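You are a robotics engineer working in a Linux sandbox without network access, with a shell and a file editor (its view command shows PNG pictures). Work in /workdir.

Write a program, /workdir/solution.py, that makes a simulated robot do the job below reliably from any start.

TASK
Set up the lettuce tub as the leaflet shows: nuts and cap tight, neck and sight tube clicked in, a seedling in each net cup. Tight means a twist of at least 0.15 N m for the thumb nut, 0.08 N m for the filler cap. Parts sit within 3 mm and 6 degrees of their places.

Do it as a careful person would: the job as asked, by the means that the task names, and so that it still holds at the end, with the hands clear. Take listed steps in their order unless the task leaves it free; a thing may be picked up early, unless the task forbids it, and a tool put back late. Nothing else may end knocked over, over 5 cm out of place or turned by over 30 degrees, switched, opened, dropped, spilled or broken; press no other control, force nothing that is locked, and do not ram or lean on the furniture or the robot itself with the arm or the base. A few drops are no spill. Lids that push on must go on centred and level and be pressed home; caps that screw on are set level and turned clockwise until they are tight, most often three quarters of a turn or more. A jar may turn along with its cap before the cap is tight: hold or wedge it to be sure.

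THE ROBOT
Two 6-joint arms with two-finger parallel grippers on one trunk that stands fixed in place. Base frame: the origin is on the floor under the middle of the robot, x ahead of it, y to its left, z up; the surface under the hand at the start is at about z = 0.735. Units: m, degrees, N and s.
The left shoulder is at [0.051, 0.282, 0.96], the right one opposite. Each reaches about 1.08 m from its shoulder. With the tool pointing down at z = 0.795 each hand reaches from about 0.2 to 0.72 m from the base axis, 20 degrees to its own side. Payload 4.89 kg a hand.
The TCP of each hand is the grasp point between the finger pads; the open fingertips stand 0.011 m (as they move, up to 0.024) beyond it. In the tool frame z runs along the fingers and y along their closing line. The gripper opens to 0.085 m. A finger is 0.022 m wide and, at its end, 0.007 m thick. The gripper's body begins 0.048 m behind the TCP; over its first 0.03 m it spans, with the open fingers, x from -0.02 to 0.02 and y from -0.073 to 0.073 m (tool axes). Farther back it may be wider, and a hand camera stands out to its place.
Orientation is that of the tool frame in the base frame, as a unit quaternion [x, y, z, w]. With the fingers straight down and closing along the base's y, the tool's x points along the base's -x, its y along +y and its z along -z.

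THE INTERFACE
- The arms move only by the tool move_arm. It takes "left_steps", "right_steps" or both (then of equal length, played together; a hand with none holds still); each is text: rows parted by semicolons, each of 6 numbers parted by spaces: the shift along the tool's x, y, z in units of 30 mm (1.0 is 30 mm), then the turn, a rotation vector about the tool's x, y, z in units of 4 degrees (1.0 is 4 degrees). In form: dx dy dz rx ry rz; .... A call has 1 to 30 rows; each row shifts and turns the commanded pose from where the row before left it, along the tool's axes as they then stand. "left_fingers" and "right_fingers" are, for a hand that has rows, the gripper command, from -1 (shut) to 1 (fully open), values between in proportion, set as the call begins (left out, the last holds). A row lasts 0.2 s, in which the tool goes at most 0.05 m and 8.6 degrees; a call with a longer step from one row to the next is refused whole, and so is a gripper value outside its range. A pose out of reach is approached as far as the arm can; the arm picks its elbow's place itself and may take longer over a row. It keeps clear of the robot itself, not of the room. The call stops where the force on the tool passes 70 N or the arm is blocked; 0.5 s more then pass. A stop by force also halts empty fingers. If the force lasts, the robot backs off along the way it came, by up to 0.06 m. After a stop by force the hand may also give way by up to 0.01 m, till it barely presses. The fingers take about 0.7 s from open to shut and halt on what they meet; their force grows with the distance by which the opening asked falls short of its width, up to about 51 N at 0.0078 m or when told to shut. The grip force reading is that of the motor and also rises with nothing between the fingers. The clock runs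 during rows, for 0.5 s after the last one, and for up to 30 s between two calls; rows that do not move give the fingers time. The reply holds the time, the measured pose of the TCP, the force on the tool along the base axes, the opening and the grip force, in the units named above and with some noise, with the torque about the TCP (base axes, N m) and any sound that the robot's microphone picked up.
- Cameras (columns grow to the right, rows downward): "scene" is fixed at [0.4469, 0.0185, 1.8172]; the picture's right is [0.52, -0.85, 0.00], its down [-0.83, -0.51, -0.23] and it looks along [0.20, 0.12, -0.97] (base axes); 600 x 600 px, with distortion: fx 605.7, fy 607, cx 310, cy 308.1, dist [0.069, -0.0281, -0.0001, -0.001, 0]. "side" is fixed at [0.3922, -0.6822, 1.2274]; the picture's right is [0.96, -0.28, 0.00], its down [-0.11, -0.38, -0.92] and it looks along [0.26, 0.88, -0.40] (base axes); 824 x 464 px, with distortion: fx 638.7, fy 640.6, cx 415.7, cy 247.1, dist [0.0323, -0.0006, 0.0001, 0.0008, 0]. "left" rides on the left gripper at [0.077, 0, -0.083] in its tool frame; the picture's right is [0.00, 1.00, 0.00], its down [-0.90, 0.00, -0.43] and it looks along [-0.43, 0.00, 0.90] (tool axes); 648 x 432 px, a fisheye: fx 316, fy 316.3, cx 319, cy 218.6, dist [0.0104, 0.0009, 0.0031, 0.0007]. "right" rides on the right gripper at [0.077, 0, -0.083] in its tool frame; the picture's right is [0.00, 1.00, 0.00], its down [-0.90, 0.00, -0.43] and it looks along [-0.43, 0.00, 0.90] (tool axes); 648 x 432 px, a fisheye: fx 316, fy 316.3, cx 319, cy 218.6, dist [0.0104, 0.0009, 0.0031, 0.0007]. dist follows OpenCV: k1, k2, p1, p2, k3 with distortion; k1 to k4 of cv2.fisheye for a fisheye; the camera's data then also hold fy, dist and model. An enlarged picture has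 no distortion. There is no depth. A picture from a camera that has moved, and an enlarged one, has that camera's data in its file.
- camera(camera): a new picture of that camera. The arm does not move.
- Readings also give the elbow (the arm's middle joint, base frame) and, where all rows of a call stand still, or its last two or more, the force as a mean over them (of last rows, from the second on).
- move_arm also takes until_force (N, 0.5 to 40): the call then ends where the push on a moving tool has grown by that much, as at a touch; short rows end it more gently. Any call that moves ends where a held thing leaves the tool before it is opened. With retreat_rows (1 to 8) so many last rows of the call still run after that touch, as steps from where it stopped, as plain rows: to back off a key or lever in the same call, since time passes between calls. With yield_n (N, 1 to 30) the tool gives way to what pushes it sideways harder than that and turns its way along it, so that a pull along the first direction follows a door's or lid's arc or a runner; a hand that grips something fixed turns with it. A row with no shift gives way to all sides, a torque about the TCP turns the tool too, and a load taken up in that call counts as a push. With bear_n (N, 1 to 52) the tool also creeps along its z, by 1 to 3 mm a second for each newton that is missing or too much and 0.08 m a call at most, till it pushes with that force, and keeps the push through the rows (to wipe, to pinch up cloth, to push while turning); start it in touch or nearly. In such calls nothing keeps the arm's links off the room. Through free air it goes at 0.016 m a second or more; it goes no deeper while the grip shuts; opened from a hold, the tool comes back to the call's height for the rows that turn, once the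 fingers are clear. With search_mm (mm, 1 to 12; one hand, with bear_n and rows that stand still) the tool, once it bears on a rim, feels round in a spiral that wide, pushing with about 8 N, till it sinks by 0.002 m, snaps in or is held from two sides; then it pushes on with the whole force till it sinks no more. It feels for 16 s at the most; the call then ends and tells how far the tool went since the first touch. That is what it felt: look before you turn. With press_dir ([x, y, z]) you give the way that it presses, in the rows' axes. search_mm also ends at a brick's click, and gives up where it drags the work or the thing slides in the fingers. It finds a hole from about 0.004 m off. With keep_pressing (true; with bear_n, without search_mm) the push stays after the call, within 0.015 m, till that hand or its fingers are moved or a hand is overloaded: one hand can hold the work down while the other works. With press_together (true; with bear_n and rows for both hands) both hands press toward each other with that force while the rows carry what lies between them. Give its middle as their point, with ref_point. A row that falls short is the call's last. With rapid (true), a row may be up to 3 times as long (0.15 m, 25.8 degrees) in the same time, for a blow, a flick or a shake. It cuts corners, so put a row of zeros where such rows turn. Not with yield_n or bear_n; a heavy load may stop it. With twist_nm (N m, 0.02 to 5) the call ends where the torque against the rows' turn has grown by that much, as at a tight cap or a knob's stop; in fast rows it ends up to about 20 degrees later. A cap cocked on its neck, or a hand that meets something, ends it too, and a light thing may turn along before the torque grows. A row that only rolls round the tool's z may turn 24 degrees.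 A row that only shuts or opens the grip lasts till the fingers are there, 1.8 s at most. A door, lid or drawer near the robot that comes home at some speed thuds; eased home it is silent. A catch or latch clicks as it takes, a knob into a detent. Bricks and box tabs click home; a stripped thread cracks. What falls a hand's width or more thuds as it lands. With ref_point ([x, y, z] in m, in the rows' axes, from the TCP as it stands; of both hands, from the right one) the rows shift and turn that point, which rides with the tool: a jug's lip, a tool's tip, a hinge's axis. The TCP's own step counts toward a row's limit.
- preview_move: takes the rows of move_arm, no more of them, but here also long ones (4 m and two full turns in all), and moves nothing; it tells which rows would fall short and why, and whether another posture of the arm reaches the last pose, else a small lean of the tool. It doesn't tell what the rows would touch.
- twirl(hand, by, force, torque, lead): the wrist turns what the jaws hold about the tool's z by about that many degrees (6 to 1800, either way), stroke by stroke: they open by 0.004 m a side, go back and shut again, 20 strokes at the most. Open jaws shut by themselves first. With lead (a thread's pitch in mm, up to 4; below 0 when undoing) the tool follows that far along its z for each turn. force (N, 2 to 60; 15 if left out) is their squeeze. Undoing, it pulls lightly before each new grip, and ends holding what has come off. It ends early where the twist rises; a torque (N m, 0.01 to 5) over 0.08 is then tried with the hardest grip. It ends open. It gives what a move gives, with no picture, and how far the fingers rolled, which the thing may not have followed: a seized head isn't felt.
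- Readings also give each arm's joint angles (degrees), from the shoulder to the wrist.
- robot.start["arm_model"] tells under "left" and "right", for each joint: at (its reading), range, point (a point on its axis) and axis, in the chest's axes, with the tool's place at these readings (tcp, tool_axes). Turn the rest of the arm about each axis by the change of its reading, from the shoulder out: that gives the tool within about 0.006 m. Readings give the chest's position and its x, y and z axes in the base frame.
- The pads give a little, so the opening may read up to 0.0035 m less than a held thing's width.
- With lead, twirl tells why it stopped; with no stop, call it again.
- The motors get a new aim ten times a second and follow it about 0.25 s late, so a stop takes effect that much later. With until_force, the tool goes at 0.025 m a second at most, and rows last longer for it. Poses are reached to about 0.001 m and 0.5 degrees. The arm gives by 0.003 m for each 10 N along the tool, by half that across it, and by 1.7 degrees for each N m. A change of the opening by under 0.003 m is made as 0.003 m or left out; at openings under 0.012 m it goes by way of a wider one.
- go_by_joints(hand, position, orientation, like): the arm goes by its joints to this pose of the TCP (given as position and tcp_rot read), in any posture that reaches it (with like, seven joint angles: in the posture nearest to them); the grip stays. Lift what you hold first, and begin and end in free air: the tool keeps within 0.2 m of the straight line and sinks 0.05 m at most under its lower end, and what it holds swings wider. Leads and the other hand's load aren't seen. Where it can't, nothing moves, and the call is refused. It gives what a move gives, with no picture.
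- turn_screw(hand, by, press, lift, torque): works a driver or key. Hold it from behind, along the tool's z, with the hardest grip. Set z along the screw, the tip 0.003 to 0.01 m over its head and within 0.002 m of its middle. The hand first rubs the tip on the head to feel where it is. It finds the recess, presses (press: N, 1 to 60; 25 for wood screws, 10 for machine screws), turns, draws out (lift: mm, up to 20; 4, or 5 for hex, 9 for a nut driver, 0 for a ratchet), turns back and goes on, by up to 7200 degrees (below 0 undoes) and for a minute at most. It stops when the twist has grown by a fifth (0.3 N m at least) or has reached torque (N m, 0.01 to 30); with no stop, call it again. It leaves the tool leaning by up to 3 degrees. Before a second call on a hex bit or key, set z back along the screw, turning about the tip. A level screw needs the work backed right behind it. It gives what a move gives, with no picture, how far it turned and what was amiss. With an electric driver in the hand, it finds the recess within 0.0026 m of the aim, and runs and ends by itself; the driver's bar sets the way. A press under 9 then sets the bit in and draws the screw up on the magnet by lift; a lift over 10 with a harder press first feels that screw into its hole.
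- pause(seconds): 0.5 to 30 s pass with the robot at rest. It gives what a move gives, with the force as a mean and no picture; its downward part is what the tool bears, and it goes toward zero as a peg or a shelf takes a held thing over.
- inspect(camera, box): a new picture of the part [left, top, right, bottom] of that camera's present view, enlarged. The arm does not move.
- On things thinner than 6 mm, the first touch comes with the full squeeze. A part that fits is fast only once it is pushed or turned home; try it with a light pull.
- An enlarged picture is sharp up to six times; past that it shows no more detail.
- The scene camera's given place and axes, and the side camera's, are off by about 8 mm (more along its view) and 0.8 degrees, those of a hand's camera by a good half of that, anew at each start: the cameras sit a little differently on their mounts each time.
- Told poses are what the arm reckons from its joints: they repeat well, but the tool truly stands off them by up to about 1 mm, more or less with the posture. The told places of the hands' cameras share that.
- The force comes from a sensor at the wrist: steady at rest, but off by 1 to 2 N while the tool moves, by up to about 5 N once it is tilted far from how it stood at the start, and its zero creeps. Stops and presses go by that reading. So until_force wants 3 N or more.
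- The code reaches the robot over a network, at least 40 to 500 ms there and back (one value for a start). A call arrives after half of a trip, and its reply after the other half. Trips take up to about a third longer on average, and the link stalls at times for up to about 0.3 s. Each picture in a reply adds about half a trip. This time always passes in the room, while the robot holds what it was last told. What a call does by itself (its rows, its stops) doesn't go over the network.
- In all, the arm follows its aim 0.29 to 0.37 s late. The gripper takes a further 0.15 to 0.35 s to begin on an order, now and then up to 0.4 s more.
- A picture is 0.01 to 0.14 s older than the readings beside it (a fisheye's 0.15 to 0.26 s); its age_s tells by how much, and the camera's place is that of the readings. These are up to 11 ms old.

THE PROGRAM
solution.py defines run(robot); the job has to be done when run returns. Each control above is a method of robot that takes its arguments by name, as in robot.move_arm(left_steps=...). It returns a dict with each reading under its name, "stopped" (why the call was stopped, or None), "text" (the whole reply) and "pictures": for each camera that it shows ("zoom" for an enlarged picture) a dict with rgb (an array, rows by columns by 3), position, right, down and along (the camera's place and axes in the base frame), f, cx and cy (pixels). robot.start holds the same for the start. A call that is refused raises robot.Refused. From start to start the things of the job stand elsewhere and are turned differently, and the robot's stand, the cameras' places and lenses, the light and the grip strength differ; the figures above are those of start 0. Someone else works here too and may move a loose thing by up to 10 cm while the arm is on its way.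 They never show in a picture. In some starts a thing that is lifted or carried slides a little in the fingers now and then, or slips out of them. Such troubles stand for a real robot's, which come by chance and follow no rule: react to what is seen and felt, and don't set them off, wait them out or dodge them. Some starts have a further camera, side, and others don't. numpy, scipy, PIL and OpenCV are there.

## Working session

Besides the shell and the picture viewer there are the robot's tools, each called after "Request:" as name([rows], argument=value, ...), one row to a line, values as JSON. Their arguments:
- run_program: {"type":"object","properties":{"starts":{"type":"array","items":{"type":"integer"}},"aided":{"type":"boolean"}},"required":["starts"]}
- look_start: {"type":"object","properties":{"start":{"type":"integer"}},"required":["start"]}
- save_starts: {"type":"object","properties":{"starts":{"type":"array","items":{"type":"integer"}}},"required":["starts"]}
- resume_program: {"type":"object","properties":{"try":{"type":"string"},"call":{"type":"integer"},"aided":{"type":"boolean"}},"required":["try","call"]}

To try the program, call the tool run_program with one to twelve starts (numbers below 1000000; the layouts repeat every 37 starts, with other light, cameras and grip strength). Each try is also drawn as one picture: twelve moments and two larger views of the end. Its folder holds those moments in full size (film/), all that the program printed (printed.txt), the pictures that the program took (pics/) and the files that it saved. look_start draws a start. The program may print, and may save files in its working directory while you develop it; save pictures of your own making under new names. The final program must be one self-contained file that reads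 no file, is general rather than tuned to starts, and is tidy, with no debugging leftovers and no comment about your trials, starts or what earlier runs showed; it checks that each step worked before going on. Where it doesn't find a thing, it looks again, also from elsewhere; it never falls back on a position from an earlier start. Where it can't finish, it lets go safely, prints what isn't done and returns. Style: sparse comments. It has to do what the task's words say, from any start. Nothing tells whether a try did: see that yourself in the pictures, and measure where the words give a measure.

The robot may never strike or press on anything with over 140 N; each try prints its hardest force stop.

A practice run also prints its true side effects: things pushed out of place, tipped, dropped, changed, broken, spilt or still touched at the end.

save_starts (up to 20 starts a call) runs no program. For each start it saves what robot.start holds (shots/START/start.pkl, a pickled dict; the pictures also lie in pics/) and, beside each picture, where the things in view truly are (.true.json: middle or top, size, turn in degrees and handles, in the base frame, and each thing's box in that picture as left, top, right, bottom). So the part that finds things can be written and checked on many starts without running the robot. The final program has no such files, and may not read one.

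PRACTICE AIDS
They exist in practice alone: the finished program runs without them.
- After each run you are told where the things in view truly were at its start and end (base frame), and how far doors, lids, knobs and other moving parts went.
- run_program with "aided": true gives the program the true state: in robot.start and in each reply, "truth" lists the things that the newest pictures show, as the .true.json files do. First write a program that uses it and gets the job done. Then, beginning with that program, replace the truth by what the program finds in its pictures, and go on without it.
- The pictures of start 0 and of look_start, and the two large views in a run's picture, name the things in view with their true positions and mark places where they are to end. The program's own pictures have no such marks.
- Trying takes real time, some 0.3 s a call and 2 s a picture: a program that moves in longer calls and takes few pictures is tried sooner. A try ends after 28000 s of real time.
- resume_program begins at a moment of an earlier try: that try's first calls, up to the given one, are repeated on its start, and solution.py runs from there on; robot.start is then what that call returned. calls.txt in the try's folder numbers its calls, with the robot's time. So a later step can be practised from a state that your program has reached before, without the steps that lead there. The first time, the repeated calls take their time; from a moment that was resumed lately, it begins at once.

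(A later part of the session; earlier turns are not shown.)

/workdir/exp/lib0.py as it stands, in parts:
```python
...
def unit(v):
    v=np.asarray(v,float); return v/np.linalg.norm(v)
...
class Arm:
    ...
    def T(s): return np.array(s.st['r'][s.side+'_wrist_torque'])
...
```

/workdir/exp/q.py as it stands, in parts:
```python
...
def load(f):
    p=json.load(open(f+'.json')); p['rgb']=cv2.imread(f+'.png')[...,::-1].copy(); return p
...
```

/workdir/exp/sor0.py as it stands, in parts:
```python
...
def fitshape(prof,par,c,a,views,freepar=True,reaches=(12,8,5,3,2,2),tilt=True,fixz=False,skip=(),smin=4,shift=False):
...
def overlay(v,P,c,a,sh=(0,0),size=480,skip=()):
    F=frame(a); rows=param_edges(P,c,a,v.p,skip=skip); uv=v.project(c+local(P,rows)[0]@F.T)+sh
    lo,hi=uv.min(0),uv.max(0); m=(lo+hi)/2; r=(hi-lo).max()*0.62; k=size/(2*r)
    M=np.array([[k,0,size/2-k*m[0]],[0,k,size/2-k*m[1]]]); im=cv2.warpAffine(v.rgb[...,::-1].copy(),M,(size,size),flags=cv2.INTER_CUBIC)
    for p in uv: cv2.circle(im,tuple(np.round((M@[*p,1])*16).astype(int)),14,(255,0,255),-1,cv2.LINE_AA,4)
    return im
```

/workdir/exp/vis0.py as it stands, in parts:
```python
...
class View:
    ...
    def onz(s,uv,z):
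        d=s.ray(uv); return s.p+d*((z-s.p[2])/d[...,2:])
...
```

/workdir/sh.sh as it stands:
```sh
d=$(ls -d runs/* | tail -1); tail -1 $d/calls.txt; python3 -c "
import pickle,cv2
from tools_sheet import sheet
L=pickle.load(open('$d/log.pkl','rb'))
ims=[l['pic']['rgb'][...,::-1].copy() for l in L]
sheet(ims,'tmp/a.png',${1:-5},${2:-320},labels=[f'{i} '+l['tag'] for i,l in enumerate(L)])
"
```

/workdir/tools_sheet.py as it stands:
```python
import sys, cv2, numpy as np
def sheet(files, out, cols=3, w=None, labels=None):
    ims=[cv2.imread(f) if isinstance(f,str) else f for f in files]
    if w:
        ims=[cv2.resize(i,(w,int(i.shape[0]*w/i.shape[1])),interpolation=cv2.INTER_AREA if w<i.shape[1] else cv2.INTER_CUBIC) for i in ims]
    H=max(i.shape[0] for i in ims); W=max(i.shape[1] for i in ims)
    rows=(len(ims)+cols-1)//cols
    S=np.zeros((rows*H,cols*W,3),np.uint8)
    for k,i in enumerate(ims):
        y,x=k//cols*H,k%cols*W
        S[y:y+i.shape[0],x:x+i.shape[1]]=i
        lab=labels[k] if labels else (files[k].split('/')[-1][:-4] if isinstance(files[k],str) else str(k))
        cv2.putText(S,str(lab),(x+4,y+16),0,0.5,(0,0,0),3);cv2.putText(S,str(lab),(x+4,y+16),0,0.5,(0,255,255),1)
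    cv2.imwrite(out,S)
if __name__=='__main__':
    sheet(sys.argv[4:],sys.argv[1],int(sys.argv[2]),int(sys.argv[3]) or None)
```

```bash
cd /workdir; bash sh.sh 6 300; cut -c1-330 $(ls -d runs/* | tail -1)/printed.txt | head -32
```

```text
147 337.7 s inspect
touch right t 71.2 [0.712  0.1304 0.8493] F [-0.1 -0.5  1.6] T [0.08 0.01 0.01] w 0.0259 gf 50.6 stopped in row 1 (right hand): the force on the tool changed []
bear 15 right t 73.1 [0.7122 0.1306 0.8491] F [-0.2 -1.  14.4] T [0.05 0.05 0.01] w 0.0259 gf 51.0 None []
bear 30 right t 74.9 [0.7127 0.1307 0.8485] F [-3.4 -3.1 30.1] T [-0.03  0.08  0.01] w 0.0259 gf 50.8 None []
bear 50 right t 76.8 [0.7127 0.1303 0.8475] F [-6.8 -6.6 49.8] T [-0.05  0.44  0.04] w 0.0259 gf 51.7 None ['heard: snap']
pull right t 78.2 [0.7128 0.1304 0.8477] F [-0.2 -0.7  2.1] T [0.08 0.04 0.02] w 0.0259 gf 50.1 stopped in row 1 (right hand): the force on the tool changed []
open right t 79.6 [0.7127 0.1304 0.8476] F [ 0.  -0.7  0.4] T [ 0.11 -0.02  0.01] w 0.0397 gf 0.0 None []
real 56.27680492401123
down right t 88.4 [ 0.4304 -0.0882  0.7609] F [ 0.  -0.4  0.4] T [0.07 0.   0.02] w 0.0489 gf 0.0 None []
grip right t 90.8 [ 0.4304 -0.0881  0.7608] F [ 0.  -0.2  0.7] T [0.04 0.   0.  ] w 0.0348 gf 50.4 None []
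lift right t 92.6 [ 0.4293 -0.0886  0.9597] F [-0.3 -0.4 -0.4] T [ 0.08 -0.04 -0.01] w 0.0348 gf 50.3 None []
over right t 97.7 [0.7125 0.1298 0.8755] F [ 0.1 -0.4  0.7] T [ 0.07  0.   -0.01] w 0.0348 gf 50.4 None []
touch right t 99.8 [0.7126 0.1298 0.859 ] F [-0.3 -0.4  1.6] T [ 0.08 -0.06  0.02] w 0.0348 gf 50.5 stopped in row 1 (right hand): the force on the tool changed ['heard: pop']
twirl right t 169.6 [0.7124 0.1301 0.8535] F [-0.1 -0.1  0.3] T [ 0.05 -0.02  0.01] w 0.0516 gf 0.1 None ['heard: snap', 'fingers rolled: 1080.0', 'strokes: 7']
twirl right t 197.0 [0.7118 0.1301 0.8527] F [ 0.  -0.3  0.3] T [ 0.08 -0.01  0.  ] w 0.0521 gf 0.1 the twist at the wrist rose to the torque asked for ['fingers rolled: 127.0', 'strokes: 3', 'stopped: the twist at the wrist rose to the torque asked for']
open right t 198.8 [0.7118 0.1301 0.8527] F [-0.1 -0.5  0.1] T [ 0.11 -0.02  0.  ] w 0.0489 gf 0.0 None []
real 283.32784843444824
down left t 214.0 [ 0.7453 -0.0711  0.8033] F [ 0.  -0.5  0.2] T [0.05 0.01 0.01] w 0.0599 gf 0.1 None []
ask 0.049 left t 215.4 [ 0.7453 -0.0712  0.8033] F [-0.3 -0.4  0.1] T [ 0.04 -0.03  0.01] w 0.0497 gf 2.2 None []
ask 0.0455 left t 216.7 [ 0.7453 -0.0712  0.8035] F [ 0.  -0.2  0.6] T [0.03 0.01 0.01] w 0.0483 gf 14.9 None []
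ask 0.042 left t 218.8 [ 0.7453 -0.0712  0.8036] F [-0.2 -0.3  0.5] T [ 0.03 -0.01  0.  ] w 0.0475 gf 25.8 None []
touch left t 225.7 [0.707  0.1931 0.8454] F [-0.1 -0.4  0.5] T [ 0.06 -0.04  0.  ] w 0.0475 gf 25.8 stopped in row 1 (left hand): the force on the tool changed  []
open left t 227.6 [0.707  0.1931 0.8454] F [-0.4 -0.2  0. ] T [ 0.02 -0.04  0.01] w 0.0537 gf 0.1 None []
down left t 233.9 [0.7321 0.0264 0.8035] F [0.  0.2 0.2] T [-0.04  0.01  0.  ] w 0.0608 gf 0.0 None []
ask 0.045 left t 235.4 [0.7321 0.0263 0.8037] F [0.  0.  0.5] T [-0.04  0.01  0.  ] w 0.0483 gf 16.3 None []
touch left t 242.0 [0.707  0.2555 0.8457] F [-0.1 -0.4  0.7] T [0.03 0.01 0.01] w 0.0489 gf 15.5 stopped in row 1 (left hand): the force on the tool changed  []
open left t 243.5 [0.7068 0.2555 0.8458] F [0.1 0.1 0.1] T [-0.02  0.03  0.01] w 0.0529 gf 0.0 None []
down left t 253.1 [0.8143 0.0167 0.808 ] F [ 0.1 -0.1  0.1] T [-0.01  0.03  0.01] w 0.0556 gf 0.0 None []
ask 0.037 left t 254.7 [0.8143 0.0167 0.808 ] F [ 0.  -0.1  0. ] T [0.   0.01 0.01] w 0.0367 gf 0.0 None []
ask 0.0338 left t 256.5 [0.8143 0.0167 0.8081] F [-0.1 -0.4  0.1] T [0.05 0.01 0.  ] w 0.034 gf 0.0 None []
ask 0.0305 left t 257.7 [0.8143 0.0167 0.8084] F [ 0.2 -0.1  0.8] T [0.01 0.05 0.01] w 0.0308 gf 2.1 None []
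ask 0.027 left t 259.2 [0.8143 0.0168 0.8086] F [-0.3 -0.1  2.7] T [0.02 0.06 0.01] w 0.0284 gf 5.3 None []
ask 0 left t 260.6 [0.8143 0.0167 0.8091] F [-0.3 -0.1  2.7] T [0.01 0.06 0.01] w 0.0132 gf 43.6 None []
```

View /workdir/tmp/a.png

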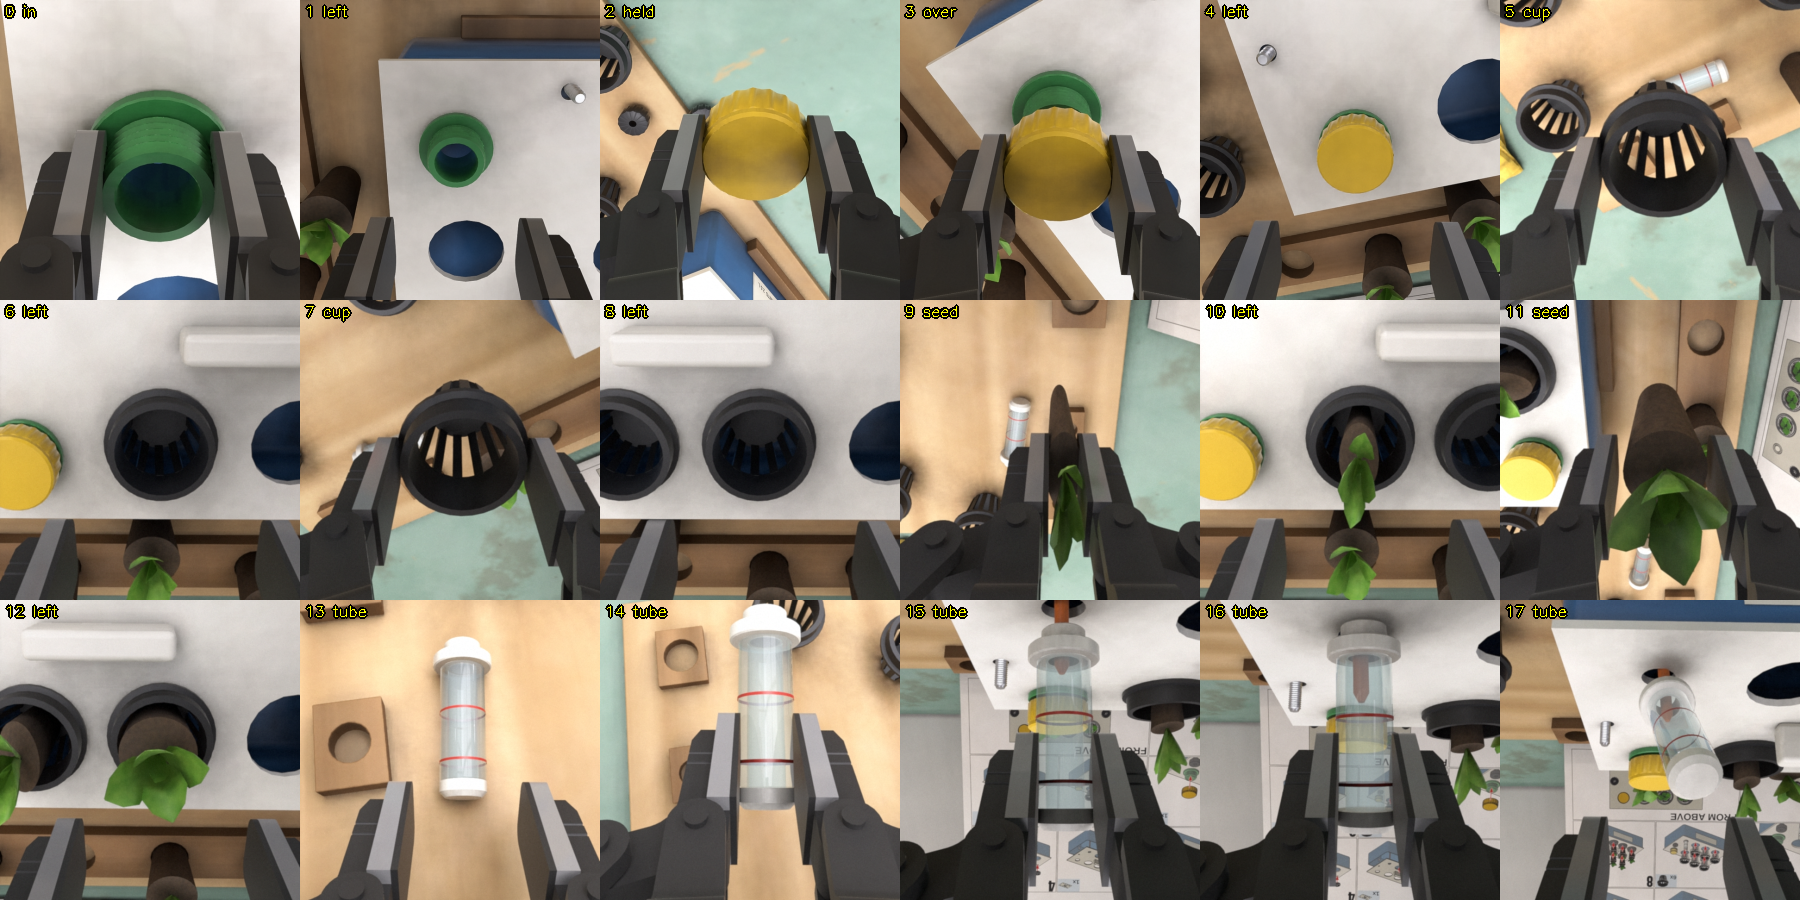

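```bash
cd /workdir
cat > exp/m4.py <<'EOF'
import sys; sys.path.insert(0,'exp'); sys.path.insert(0,'.')
from sor0 import *
from tools_sheet import sheet
L=pickle.load(open('runs/009_start0/log.pkl','rb')); fix=np.load('tmp/fix0_left.npy')
V=[View(l['pic'],fix if l['cam']=='left' else None) for l in L]
ims=[]
def do(name,prof,par,c,a,vs,**k):
    vs=[V[i] if isinstance(i,int) else i for i in vs]
    par,c,a,P,sh=fitshape(prof,par,np.array(c),a,vs,**k); print(name,par,c,a,sh.ravel().round(1))
    for v,s in list(zip(vs,sh))[:3]: ims.append(overlay(v,P,c,a,s,600))
    return par,c,a
tube=lambda r0,h0,r1,h1,r2,h2,r3,h3,r4,g1,g2:[(0,0),(r0,0),(r0,h0),(r1,h0),(r1,h1),(r2,h1),(r2,g1),(r2,g2),(r2,h2),(r3,h2),(r3,h3),(r4,h3+1),(0,h3+1)]
v=V[13]; k=648/300
b=v.onz(np.array([163,45.])*k,0.7555); t=v.onz(np.array([163,193.])*k,0.753); print(b,t)
par,c,a=do('tube',tube,dict(r0=7.3,h0=7,r1=11.6,h1=11,r2=9,h2=58,r3=9.1,h3=63.4,r4=7.5,g1=31,g2=51),b,unit(t-b),[13],reaches=(14,10,8,5,3,3,2),fixz=True)
l=L[13]; 
Rg=L[14]['R']
ct=Rg.T@(c-np.array([0.7841,-0.0362,0.7705])); at=Rg.T@a; print('expected in tool',ct,at)
ct[1]=0; at[1]=0
for i in(14,15,16):
    l=L[i]; p2,c2,a2=do('held',tube,par,l['p']+l['R']@ct,l['R']@unit(at),[i],freepar=False,reaches=(20,14,10,8,5,3,3,2))
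    ct,at=l['R'].T@(c2-l['p']),l['R'].T@a2; print('   in tool',ct,at)
sheet(ims,'tmp/a.png',4,480)
EOF
python3 exp/m4.py
```

```text
[ 0.7749 -0.0958  0.7555] [ 0.7843 -0.0341  0.753 ]
tube {'r0': 7.21, 'h0': 5.9, 'r1': 11.62, 'h1': 11.12, 'r2': 9.04, 'h2': 57.95, 'r3': 8.71, 'h3': 63.01, 'r4': 5.62, 'g1': 30.82, 'g2': 50.92} [ 0.7753 -0.096   0.7555] [ 0.1424  0.9882 -0.0555] [0. 0.]
expected in tool [0.0319 0.     0.0535] [-0.7429  0.0014 -0.6694]
held {'r0': 7.21, 'h0': 5.9, 'r1': 11.62, 'h1': 11.12, 'r2': 9.04, 'h2': 57.95, 'r3': 8.71, 'h3': 63.01, 'r4': 5.62, 'g1': 30.82, 'g2': 50.92} [ 0.7753 -0.0955  0.9069] [ 0.1799  0.9836 -0.0112] [ 0. -0.]
   in tool [0.0325 0.0003 0.052 ] [-0.7119 -0.0363 -0.7013]
held {'r0': 7.21, 'h0': 5.9, 'r1': 11.62, 'h1': 11.12, 'r2': 9.04, 'h2': 57.95, 'r3': 8.71, 'h3': 63.01, 'r4': 5.62, 'g1': 30.82, 'g2': 50.92} [0.6076 0.1287 0.8295] [ 0.0329 -0.0048  0.9994] [0. 0.]
   in tool [ 0.031  -0.0007  0.0548] [-0.7364 -0.0066 -0.6766]
held {'r0': 7.21, 'h0': 5.9, 'r1': 11.62, 'h1': 11.12, 'r2': 9.04, 'h2': 57.95, 'r3': 8.71, 'h3': 63.01, 'r4': 5.62, 'g1': 30.82, 'g2': 50.92} [0.5997 0.1316 0.82  ] [0.1732 0.0178 0.9847] [0. 0.]
   in tool [ 0.034  -0.0011  0.0495] [-0.8205  0.0137 -0.5715]
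```

View /workdir/tmp/a.png

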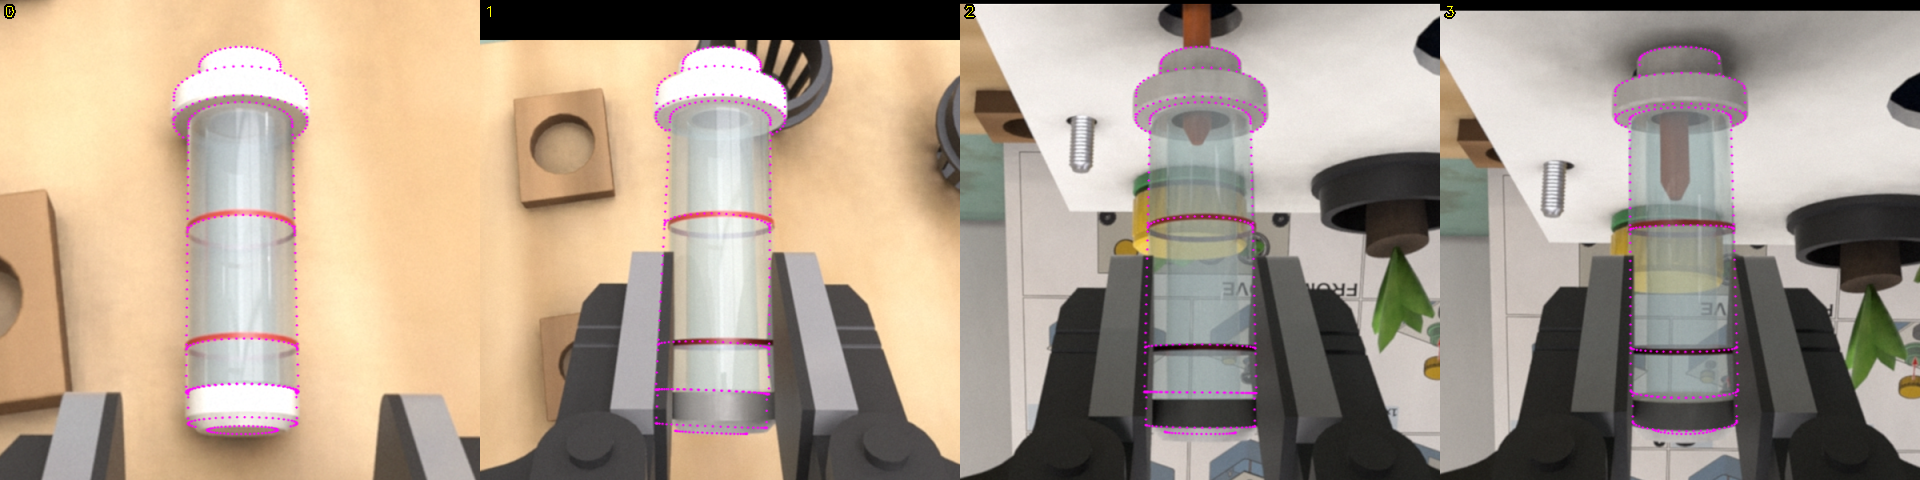

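```bash
cd /workdir && ls -la && cat exp/lib0.py
```

```text
total 52
drwxr-xr-x  8 agent agent 4096 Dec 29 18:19 .
drwxr-xr-x 22 root  root  4096 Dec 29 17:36 ..
drwxr-xr-x  2 agent agent 4096 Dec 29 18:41 exp
drwxr-xr-x  2 agent agent 4096 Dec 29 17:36 pics
drwxr-xr-x 10 agent agent 4096 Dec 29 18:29 runs
-rw-r--r--  1 agent agent  294 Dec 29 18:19 sh.sh
drwxr-xr-x 14 agent agent 4096 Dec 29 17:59 shots
-rw-r--r--  1 agent agent 7418 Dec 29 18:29 solution.py
drwxr-xr-x  3 agent agent 4096 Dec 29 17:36 start0
drwxr-xr-x  2 agent agent 4096 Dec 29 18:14 tmp
-rw-r--r--  1 agent agent  894 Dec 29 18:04 tools_sheet.py
import time, pickle
import numpy as np, cv2
from scipy.spatial.transform import Rotation as Rot
np.set_printoptions(precision=4, suppress=True, linewidth=160)
def unit(v):
    v=np.asarray(v,float); return v/np.linalg.norm(v)
def rv(v): return Rot.from_rotvec(v).as_matrix()
def Rz(d): return rv([0,0,np.radians(d)])
def Ry(d): return rv([0,np.radians(d),0])
def Rx(d): return rv([np.radians(d),0,0])
DOWN=np.diag([-1.,1,-1])
def down(yaw=0,pitch=0,roll=0): return Rz(yaw)@DOWN@Ry(pitch)@Rx(roll)
CAM_P=np.array([0.077,0,-0.083])
a=np.radians(25.5)
CAM_R=np.array([[0,1,0],[-np.cos(a),0,-np.sin(a)],[-np.sin(a),0,np.cos(a)]]).T
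LOG=[]
class Arm:
    def __init__(s,robot,side,st): s.robot=robot; s.side=side; s.st=st
    @property
    def p(s): return np.array(s.st['r'][s.side+'_position'])
    @property
    def R(s): return Rot.from_quat(s.st['r'][s.side+'_tcp_rot']).as_matrix()
    @property
    def F(s): return np.array(s.st['r'][s.side+'_ft_force'])
    @property
    def T(s): return np.array(s.st['r'][s.side+'_wrist_torque'])
    @property
    def w(s): return s.st['r'][s.side+'_gripper_width']
    def show(s,tag=''):
        r=s.st['r']
        print(tag,s.side,'t',r['clock'],s.p,'F',s.F,'T',s.T,'w',s.w,'gf',r[s.side+'_grasp_force'],str(r['stopped'])[:60],[l[:300] for l in r['text'].split('\n') if not l.startswith(('stopped in row','left_','right_','chest','clock','left joints','right joints'))])
    def rows(s,p,R,step=0.045):
        p0,R0=s.p,s.R
        w=Rot.from_matrix(R0.T@R).as_rotvec()
        n=int(max(1,np.ceil(np.linalg.norm(p-p0)/step),np.ceil(np.degrees(np.linalg.norm(w))/8)))
        return [np.r_[(R0@rv(w*i/n)).T@(p-p0)/n/0.03,np.degrees(w)/n/4] for i in range(n)]
    def play(s,rows,fingers=None,**kw):
        for k in range(0,len(rows),30):
            a={s.side+'_steps':';'.join(' '.join('%.5f'%v for v in r) for r in rows[k:k+30])}
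            if fingers is not None: a[s.side+'_fingers']=fingers
            s.st['r']=s.robot.move_arm(**a,**kw)
            if s.st['r']['stopped']: break
        return s.st['r']
    def go(s,p,R=None,step=0.045,**kw):
        return s.play(s.rows(np.array(p,float),s.R if R is None else R,step),**kw)
    def by(s,d,**kw): return s.go(s.p+np.array(d),**kw)
    def grip(s,w,n=1): return s.play([np.zeros(6)]*n,fingers=float(np.clip(w/0.0425-1,-1,1)))
    def look_at(s,X,dist,R,**kw):
        Rc=R@CAM_R
        return s.go(np.array(X)-Rc[:,2]*dist-R@CAM_P,R,**kw)
    def pic(s,tag='',zoom=None,at=None,cam=None):
        cam=cam or s.side
        if zoom is None: r=s.robot.camera(camera=cam); P=r['pictures'][cam]
        else:
            c=s.robot.start['pictures'].get(cam) if False else None
            u,v=(319,218.6) if at is None else s.pix(at)
            W,H=648/zoom/2,432/zoom/2
            r=s.robot.inspect(camera=cam,box=[int(max(0,u-W)),int(max(0,v-H)),int(min(648,u+W)),int(min(432,v+H))]); P=r['pictures']['zoom']
        LOG.append(dict(tag=tag,cam=cam,pic=P,p=s.p,R=s.R,w=s.w,q=s.st['r'][s.side+'_joint angles']))
        return P
    def pix(s,X):
        c=(s.R@CAM_R).T@(np.array(X)-s.p-s.R@CAM_P)
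        th=np.arctan2(np.hypot(c[0],c[1]),c[2]); th*=1+0.0104*th**2
        d=c[:2]/max(1e-9,np.hypot(c[0],c[1]))
        return 319+316*th*d[0],218.6+316*th*d[1]
def arms(robot):
    st={'r':robot.start}
    return Arm(robot,'left',st),Arm(robot,'right',st)
def dump(): pickle.dump(LOG,open('log.pkl','wb'))
def tipz(w): return 0.0245-0.05715*(1-np.sqrt(1-((w/2-0.0054)/0.05715)**2))
def pick(A,xy,ztip,w,yaw,ask,pre=0.014):
    z=ztip+tipz(w)
    A.go([A.p[0],A.p[1],max(A.p[2],0.96)]); A.go([*xy,0.96],down(yaw),fingers=(w+pre)/0.0425-1)
    A.go([*xy,z+0.03],down(yaw)); A.go([*xy,z],down(yaw),until_force=5); A.show('down')
    A.grip(ask); A.show('grip')
    A.go([*xy,0.96],down(yaw)); A.show('lift'); A.pic('held',3,at=A.p+[0,0,-0.02])
def over(A,xy,z,yaw):
    A.go([*xy,0.96],down(yaw)); A.go([*xy,z],down(yaw)); A.go([*xy,z],down(yaw)); A.show('over'); A.pic('over',3,at=A.p+[0,0,-0.03])
def leave(A,w):
    A.grip(w); A.show('open'); A.by([0,0,0.07]); A.pic('left',3,at=A.p+[0,0,-0.09])
```

```bash
cd /workdir && cat exp/vis0.py exp/sor0.py exp/q.py tools_sheet.py sh.sh; ls runs shots exp
```

```text
import numpy as np, cv2, pickle
from scipy.spatial.transform import Rotation as Rot
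from scipy.optimize import least_squares
np.set_printoptions(precision=4, suppress=True, linewidth=160)
def unit(v):
    v=np.asarray(v,float); return v/np.linalg.norm(v,axis=-1,keepdims=True)
def rv(v): return Rot.from_rotvec(v).as_matrix()
class View:
    def __init__(s,pic,fix=None,off=-0.5):
        s.pic=pic; s.rgb=pic['rgb']; s.img=s.rgb.astype(np.float32)
        U,_,Vt=np.linalg.svd(np.array([pic['right'],pic['down'],pic['along']]).T)
        s.R0,s.p0=U@Vt,np.array(pic['position'])
        s.f=np.array([pic['f'],pic.get('fy',pic['f'])]); s.c=np.array([pic['cx'],pic['cy']])+off
        s.model=pic.get('model'); s.k=pic.get('dist'); s.h,s.w=s.rgb.shape[:2]
        s.set(np.zeros(6) if fix is None else fix)
    def set(s,fix):
        s.p=s.p0+s.R0@fix[:3]; s.R=s.R0@rv(fix[3:6])
    def project(s,X):
        c=(np.asarray(X)-s.p)@s.R
        if s.model=='fisheye':
            r=np.maximum(np.hypot(c[...,0],c[...,1]),1e-9); t=np.arctan2(r,c[...,2]); t2=t*t; k=s.k
            xy=c[...,:2]*(t*(1+t2*(k[0]+t2*(k[1]+t2*(k[2]+t2*k[3]))))/r)[...,None]
        else:
            xy=c[...,:2]/np.maximum(c[...,2:],1e-3)
            if s.model:
                k=s.k; x,y=xy[...,0],xy[...,1]; r2=x*x+y*y; g=1+r2*(k[0]+r2*(k[1]+r2*k[4]))
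                xy=np.stack([x*g+2*k[2]*x*y+k[3]*(r2+2*x*x),y*g+k[2]*(r2+2*y*y)+2*k[3]*x*y],-1)
        return xy*s.f+s.c
    def ray(s,uv):
        q=(np.asarray(uv,float)-s.c)/s.f
        if s.model=='fisheye':
            r=np.maximum(np.linalg.norm(q,axis=-1),1e-9); t=r.copy(); k=s.k
            for _ in range(8):
                t2=t*t; t=r/(1+t2*(k[0]+t2*(k[1]+t2*(k[2]+t2*k[3]))))
            d=np.concatenate([q*(np.sin(t)/r)[...,None],np.cos(t)[...,None]],-1)
        else:
            xy=q
            if s.model:
                for _ in range(6):
                    r2=(xy*xy).sum(-1,keepdims=True); xy=q/(1+r2*(s.k[0]+r2*s.k[1]))
            d=unit(np.concatenate([xy,np.ones_like(xy[...,:1])],-1))
        return d@s.R.T
    def onz(s,uv,z):
        d=s.ray(uv); return s.p+d*((z-s.p[2])/d[...,2:])
    def sample(s,uv,img=None):
        uv=uv.astype(np.float32)
        return cv2.remap(s.img if img is None else img,uv[...,0],uv[...,1],cv2.INTER_LINEAR,borderMode=cv2.BORDER_REPLICATE)
def find_edges(v,uv,n,reach,sign=0):
    from scipy.ndimage import gaussian_filter1d
    t=np.arange(-reach-3,reach+3.01,0.5)
    tan=n[:,::-1]*[1,-1]
    prof=sum(v.sample(uv[:,None]+t[None,:,None]*n[:,None]+k*tan[:,None]) for k in(-1,0,1))/3
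    g=gaussian_filter1d(prof,1.6,axis=1,order=1)*2
    g=np.linalg.norm(g,axis=2)/1.7 if sign==0 else sign*g.mean(2)
    sc=g*np.exp(-0.5*(t/reach)**2); sc[:,:6]=0; sc[:,-6:]=0
    peak=np.zeros_like(g,bool); peak[:,1:-1]=(g[:,1:-1]>=g[:,:-2])&(g[:,1:-1]>g[:,2:])
    i=np.clip((sc*peak).argmax(1),1,len(t)-2); r=np.arange(len(uv))
    a,b,c=g[r,i-1],g[r,i],g[r,i+1]
    d=t[i]+0.25*(a-c)/np.minimum(a-2*b+c,-1e-6)
    ok=(sc*peak)[r,i]>0
    ok&=(uv[:,0]>4)&(uv[:,0]<v.w-5)&(uv[:,1]>4)&(uv[:,1]<v.h-5)
    return uv+np.where(ok,d,0)[:,None]*n,np.where(ok,b,0)
def ortho(v,cx,cy,z,hw,hh,res):
    ys=cy+hw-np.arange(int(2*hw/res))*res; xs=cx+hh-np.arange(int(2*hh/res))*res
    X=np.stack(np.broadcast_arrays(xs[:,None],ys[None,:],z),-1)
    return v.sample(v.project(X)).astype(np.uint8)
import sys; sys.path.insert(0,'exp')
from vis0 import *
def frame(a):
    u=unit(np.cross(a,[0,1,0] if abs(a[1])<0.9 else [1,0,0])); return np.array([u,np.cross(a,u),a]).T
def solid_mask(P):
    m=np.zeros((1100,320),np.uint8); cv2.fillPoly(m,[np.round(P*1e4+[0,20]).astype(np.int32)],1); m[:,0]=m[:,2];m[:,1]=m[:,2]
    return cv2.erode(m,np.ones((3,3),np.uint8))
def param_edges(P,c,a,eye,n=48,skip=()):
    """rows: i, t, angle ; point = lerp(P[i],P[i+1],t)"""
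    F=frame(a); e=(eye-c)@F; rows=[]
    for i in range(len(P)):
        if P[i,0]>0 and i not in skip: rows+=[(i,0,t,0) for t in np.linspace(0,2*np.pi,n,endpoint=False)]
    for i in range(len(P)-1):
        dr,dh=P[i+1]-P[i]
        if dh>0.0012:
            k=(P[i,0]+dr/dh*(e[2]-P[i,1]))/np.hypot(e[0],e[1])
            if abs(k)<1:
                m=max(2,int(dh/0.0015))
                for sg in(-1,1): rows+=[(i,(j+.5)/m,np.arctan2(e[1],e[0])+sg*np.arccos(k),1) for j in range(m)]
    rows=np.array(rows)
    X,T=local(P,rows)
    d=unit(e-X); S=X[:,None]+d[:,None]*np.geomspace(0.0004,0.08,60)[None,:,None]
    m=solid_mask(P)
    r=np.clip(np.hypot(S[...,0],S[...,1])*1e4+.5,0,319).astype(int); h=np.clip(S[...,2]*1e4+20.5,0,1099).astype(int)
    return rows[~m[h,r].any(1)]
def local(P,rows):
    i=rows[:,0].astype(int); j=np.minimum(i+1,len(P)-1); t=rows[:,1:2]; q=P[i]*(1-t)+P[j]*t; co,si=np.cos(rows[:,2]),np.sin(rows[:,2])
    X=np.stack([q[:,0]*co,q[:,0]*si,q[:,1]],1); d=P[j]-P[i]
    T=np.where(rows[:,3:4]>0,np.stack([d[:,0]*co,d[:,0]*si,d[:,1]],1),np.stack([-si,co,0*co],1))
    return X,unit(T)
def fitshape(prof,par,c,a,views,freepar=True,reaches=(12,8,5,3,2,2),tilt=True,fixz=False,skip=(),smin=4,shift=False):
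    names=list(par); x=np.r_[c,0,0,[par[k] for k in names],np.zeros(2*len(views))]; x0=x.copy(); F0=frame(np.array(a,float))
    def un(x):
        F=F0@rv([x[3],x[4],0]); return np.array(prof(**dict(zip(names,x[5:5+len(names)]))),float)/1000,x[:3],F
    for it,reach in enumerate(reaches):
        P,c,F=un(x); obs=[]
        for k,v in enumerate(views):
            Fa=frame(F[:,2]); ang=np.arctan2(Fa[:,0]@F[:,1],Fa[:,0]@F[:,0])
            rows=param_edges(P,c,F[:,2],v.p,skip=skip); rows[:,2]+=ang
            X,T=local(P,rows); sh=x[5+len(names)+2*k:][:2]
            uv=v.project(c+X@F.T)+sh; t=unit(v.project(c+(X+1e-4*T)@F.T)+sh-uv); n=t[:,::-1]*[1,-1]
            e,s=find_edges(v,uv,n,reach); ok=s>smin; obs.append((rows[ok],e[ok],n[ok],np.sqrt(np.minimum(s[ok],20)/20)))
        def res(x):
            P,c,F=un(x); k0=5+len(names)
            r=[((v.project(c+local(P,rows)[0]@F.T)+x[k0+2*k:][:2]-e)*n).sum(1)*w for k,(v,(rows,e,n,w)) in enumerate(zip(views,obs))]
            return np.concatenate(r+[(x-x0)[5:k0]*(0.3 if freepar and it>=2 else 300),x[3:5]*(0.1 if tilt else 1e5),[(x[2]-x0[2])*(1e5 if fixz else 1)],x[k0:]*(0.3 if shift else 100)])
        def rob(x):
            r=res(x); m=sum(len(o[0]) for o in obs); s=reach/4
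            r[:m]=np.sign(r[:m])*s*np.sqrt(np.log1p((r[:m]/s)**2)); return r
        r=least_squares(rob,x,x_scale='jac',max_nfev=30); x=r.x
    P,c,F=un(x)
    return dict(zip(names,np.round(x[5:5+len(names)],2).tolist())),c,F[:,2],P,x[5+len(names):].reshape(-1,2)
def overlay(v,P,c,a,sh=(0,0),size=480,skip=()):
    F=frame(a); rows=param_edges(P,c,a,v.p,skip=skip); uv=v.project(c+local(P,rows)[0]@F.T)+sh
    lo,hi=uv.min(0),uv.max(0); m=(lo+hi)/2; r=(hi-lo).max()*0.62; k=size/(2*r)
    M=np.array([[k,0,size/2-k*m[0]],[0,k,size/2-k*m[1]]]); im=cv2.warpAffine(v.rgb[...,::-1].copy(),M,(size,size),flags=cv2.INTER_CUBIC)
    for p in uv: cv2.circle(im,tuple(np.round((M@[*p,1])*16).astype(int)),14,(255,0,255),-1,cv2.LINE_AA,4)
    return im
import sys,json; sys.path.insert(0,'exp')
from vis0 import *
def load(f):
    p=json.load(open(f+'.json')); p['rgb']=cv2.imread(f+'.png')[...,::-1].copy(); return p
if __name__=='__main__':
    v=View(load('runs/003_start0/pics/008_zoom'))
    print(v.onz(np.array([[322,158.],[208,318],[193,385],[250,228],[430,330]]),0.76))
    v=View(load('runs/003_start0/pics/009_zoom'))
    print(v.onz(np.array([[212,542.],[264,310]]),0.755))
    v=View(load('runs/003_start0/pics/010_zoom'))
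    print(v.onz(np.array([[130,160.],[478,368]]),0.82),v.onz(np.array([[396,434.]]),0.755))
import sys, cv2, numpy as np
def sheet(files, out, cols=3, w=None, labels=None):
    ims=[cv2.imread(f) if isinstance(f,str) else f for f in files]
    if w:
        ims=[cv2.resize(i,(w,int(i.shape[0]*w/i.shape[1])),interpolation=cv2.INTER_AREA if w<i.shape[1] else cv2.INTER_CUBIC) for i in ims]
    H=max(i.shape[0] for i in ims); W=max(i.shape[1] for i in ims)
    rows=(len(ims)+cols-1)//cols
    S=np.zeros((rows*H,cols*W,3),np.uint8)
    for k,i in enumerate(ims):
        y,x=k//cols*H,k%cols*W
        S[y:y+i.shape[0],x:x+i.shape[1]]=i
        lab=labels[k] if labels else (files[k].split('/')[-1][:-4] if isinstance(files[k],str) else str(k))
        cv2.putText(S,str(lab),(x+4,y+16),0,0.5,(0,0,0),3);cv2.putText(S,str(lab),(x+4,y+16),0,0.5,(0,255,255),1)
    cv2.imwrite(out,S)
if __name__=='__main__':
    sheet(sys.argv[4:],sys.argv[1],int(sys.argv[2]),int(sys.argv[3]) or None)
d=$(ls -d runs/* | tail -1); tail -1 $d/calls.txt; python3 -c "
import pickle,cv2
from tools_sheet import sheet
L=pickle.load(open('$d/log.pkl','rb'))
ims=[l['pic']['rgb'][...,::-1].copy() for l in L]
sheet(ims,'tmp/a.png',${1:-5},${2:-320},labels=[f'{i} '+l['tag'] for i,l in enumerate(L)])
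"
exp:
cal1.py
cal2.py
e1.py
e2.py
e3.py
e4.py
e5.py
lib0.py
m1.py
m2.py
m3.py
m4.py
off.py
q.py
sor0.py
vis0.py

runs:
002_start0
003_start0
004_start3
005_start0
006_start0
007_start0
008_start0
009_start0

shots:
0
1
10
11
2
3
4
5
6
7
8
9
```

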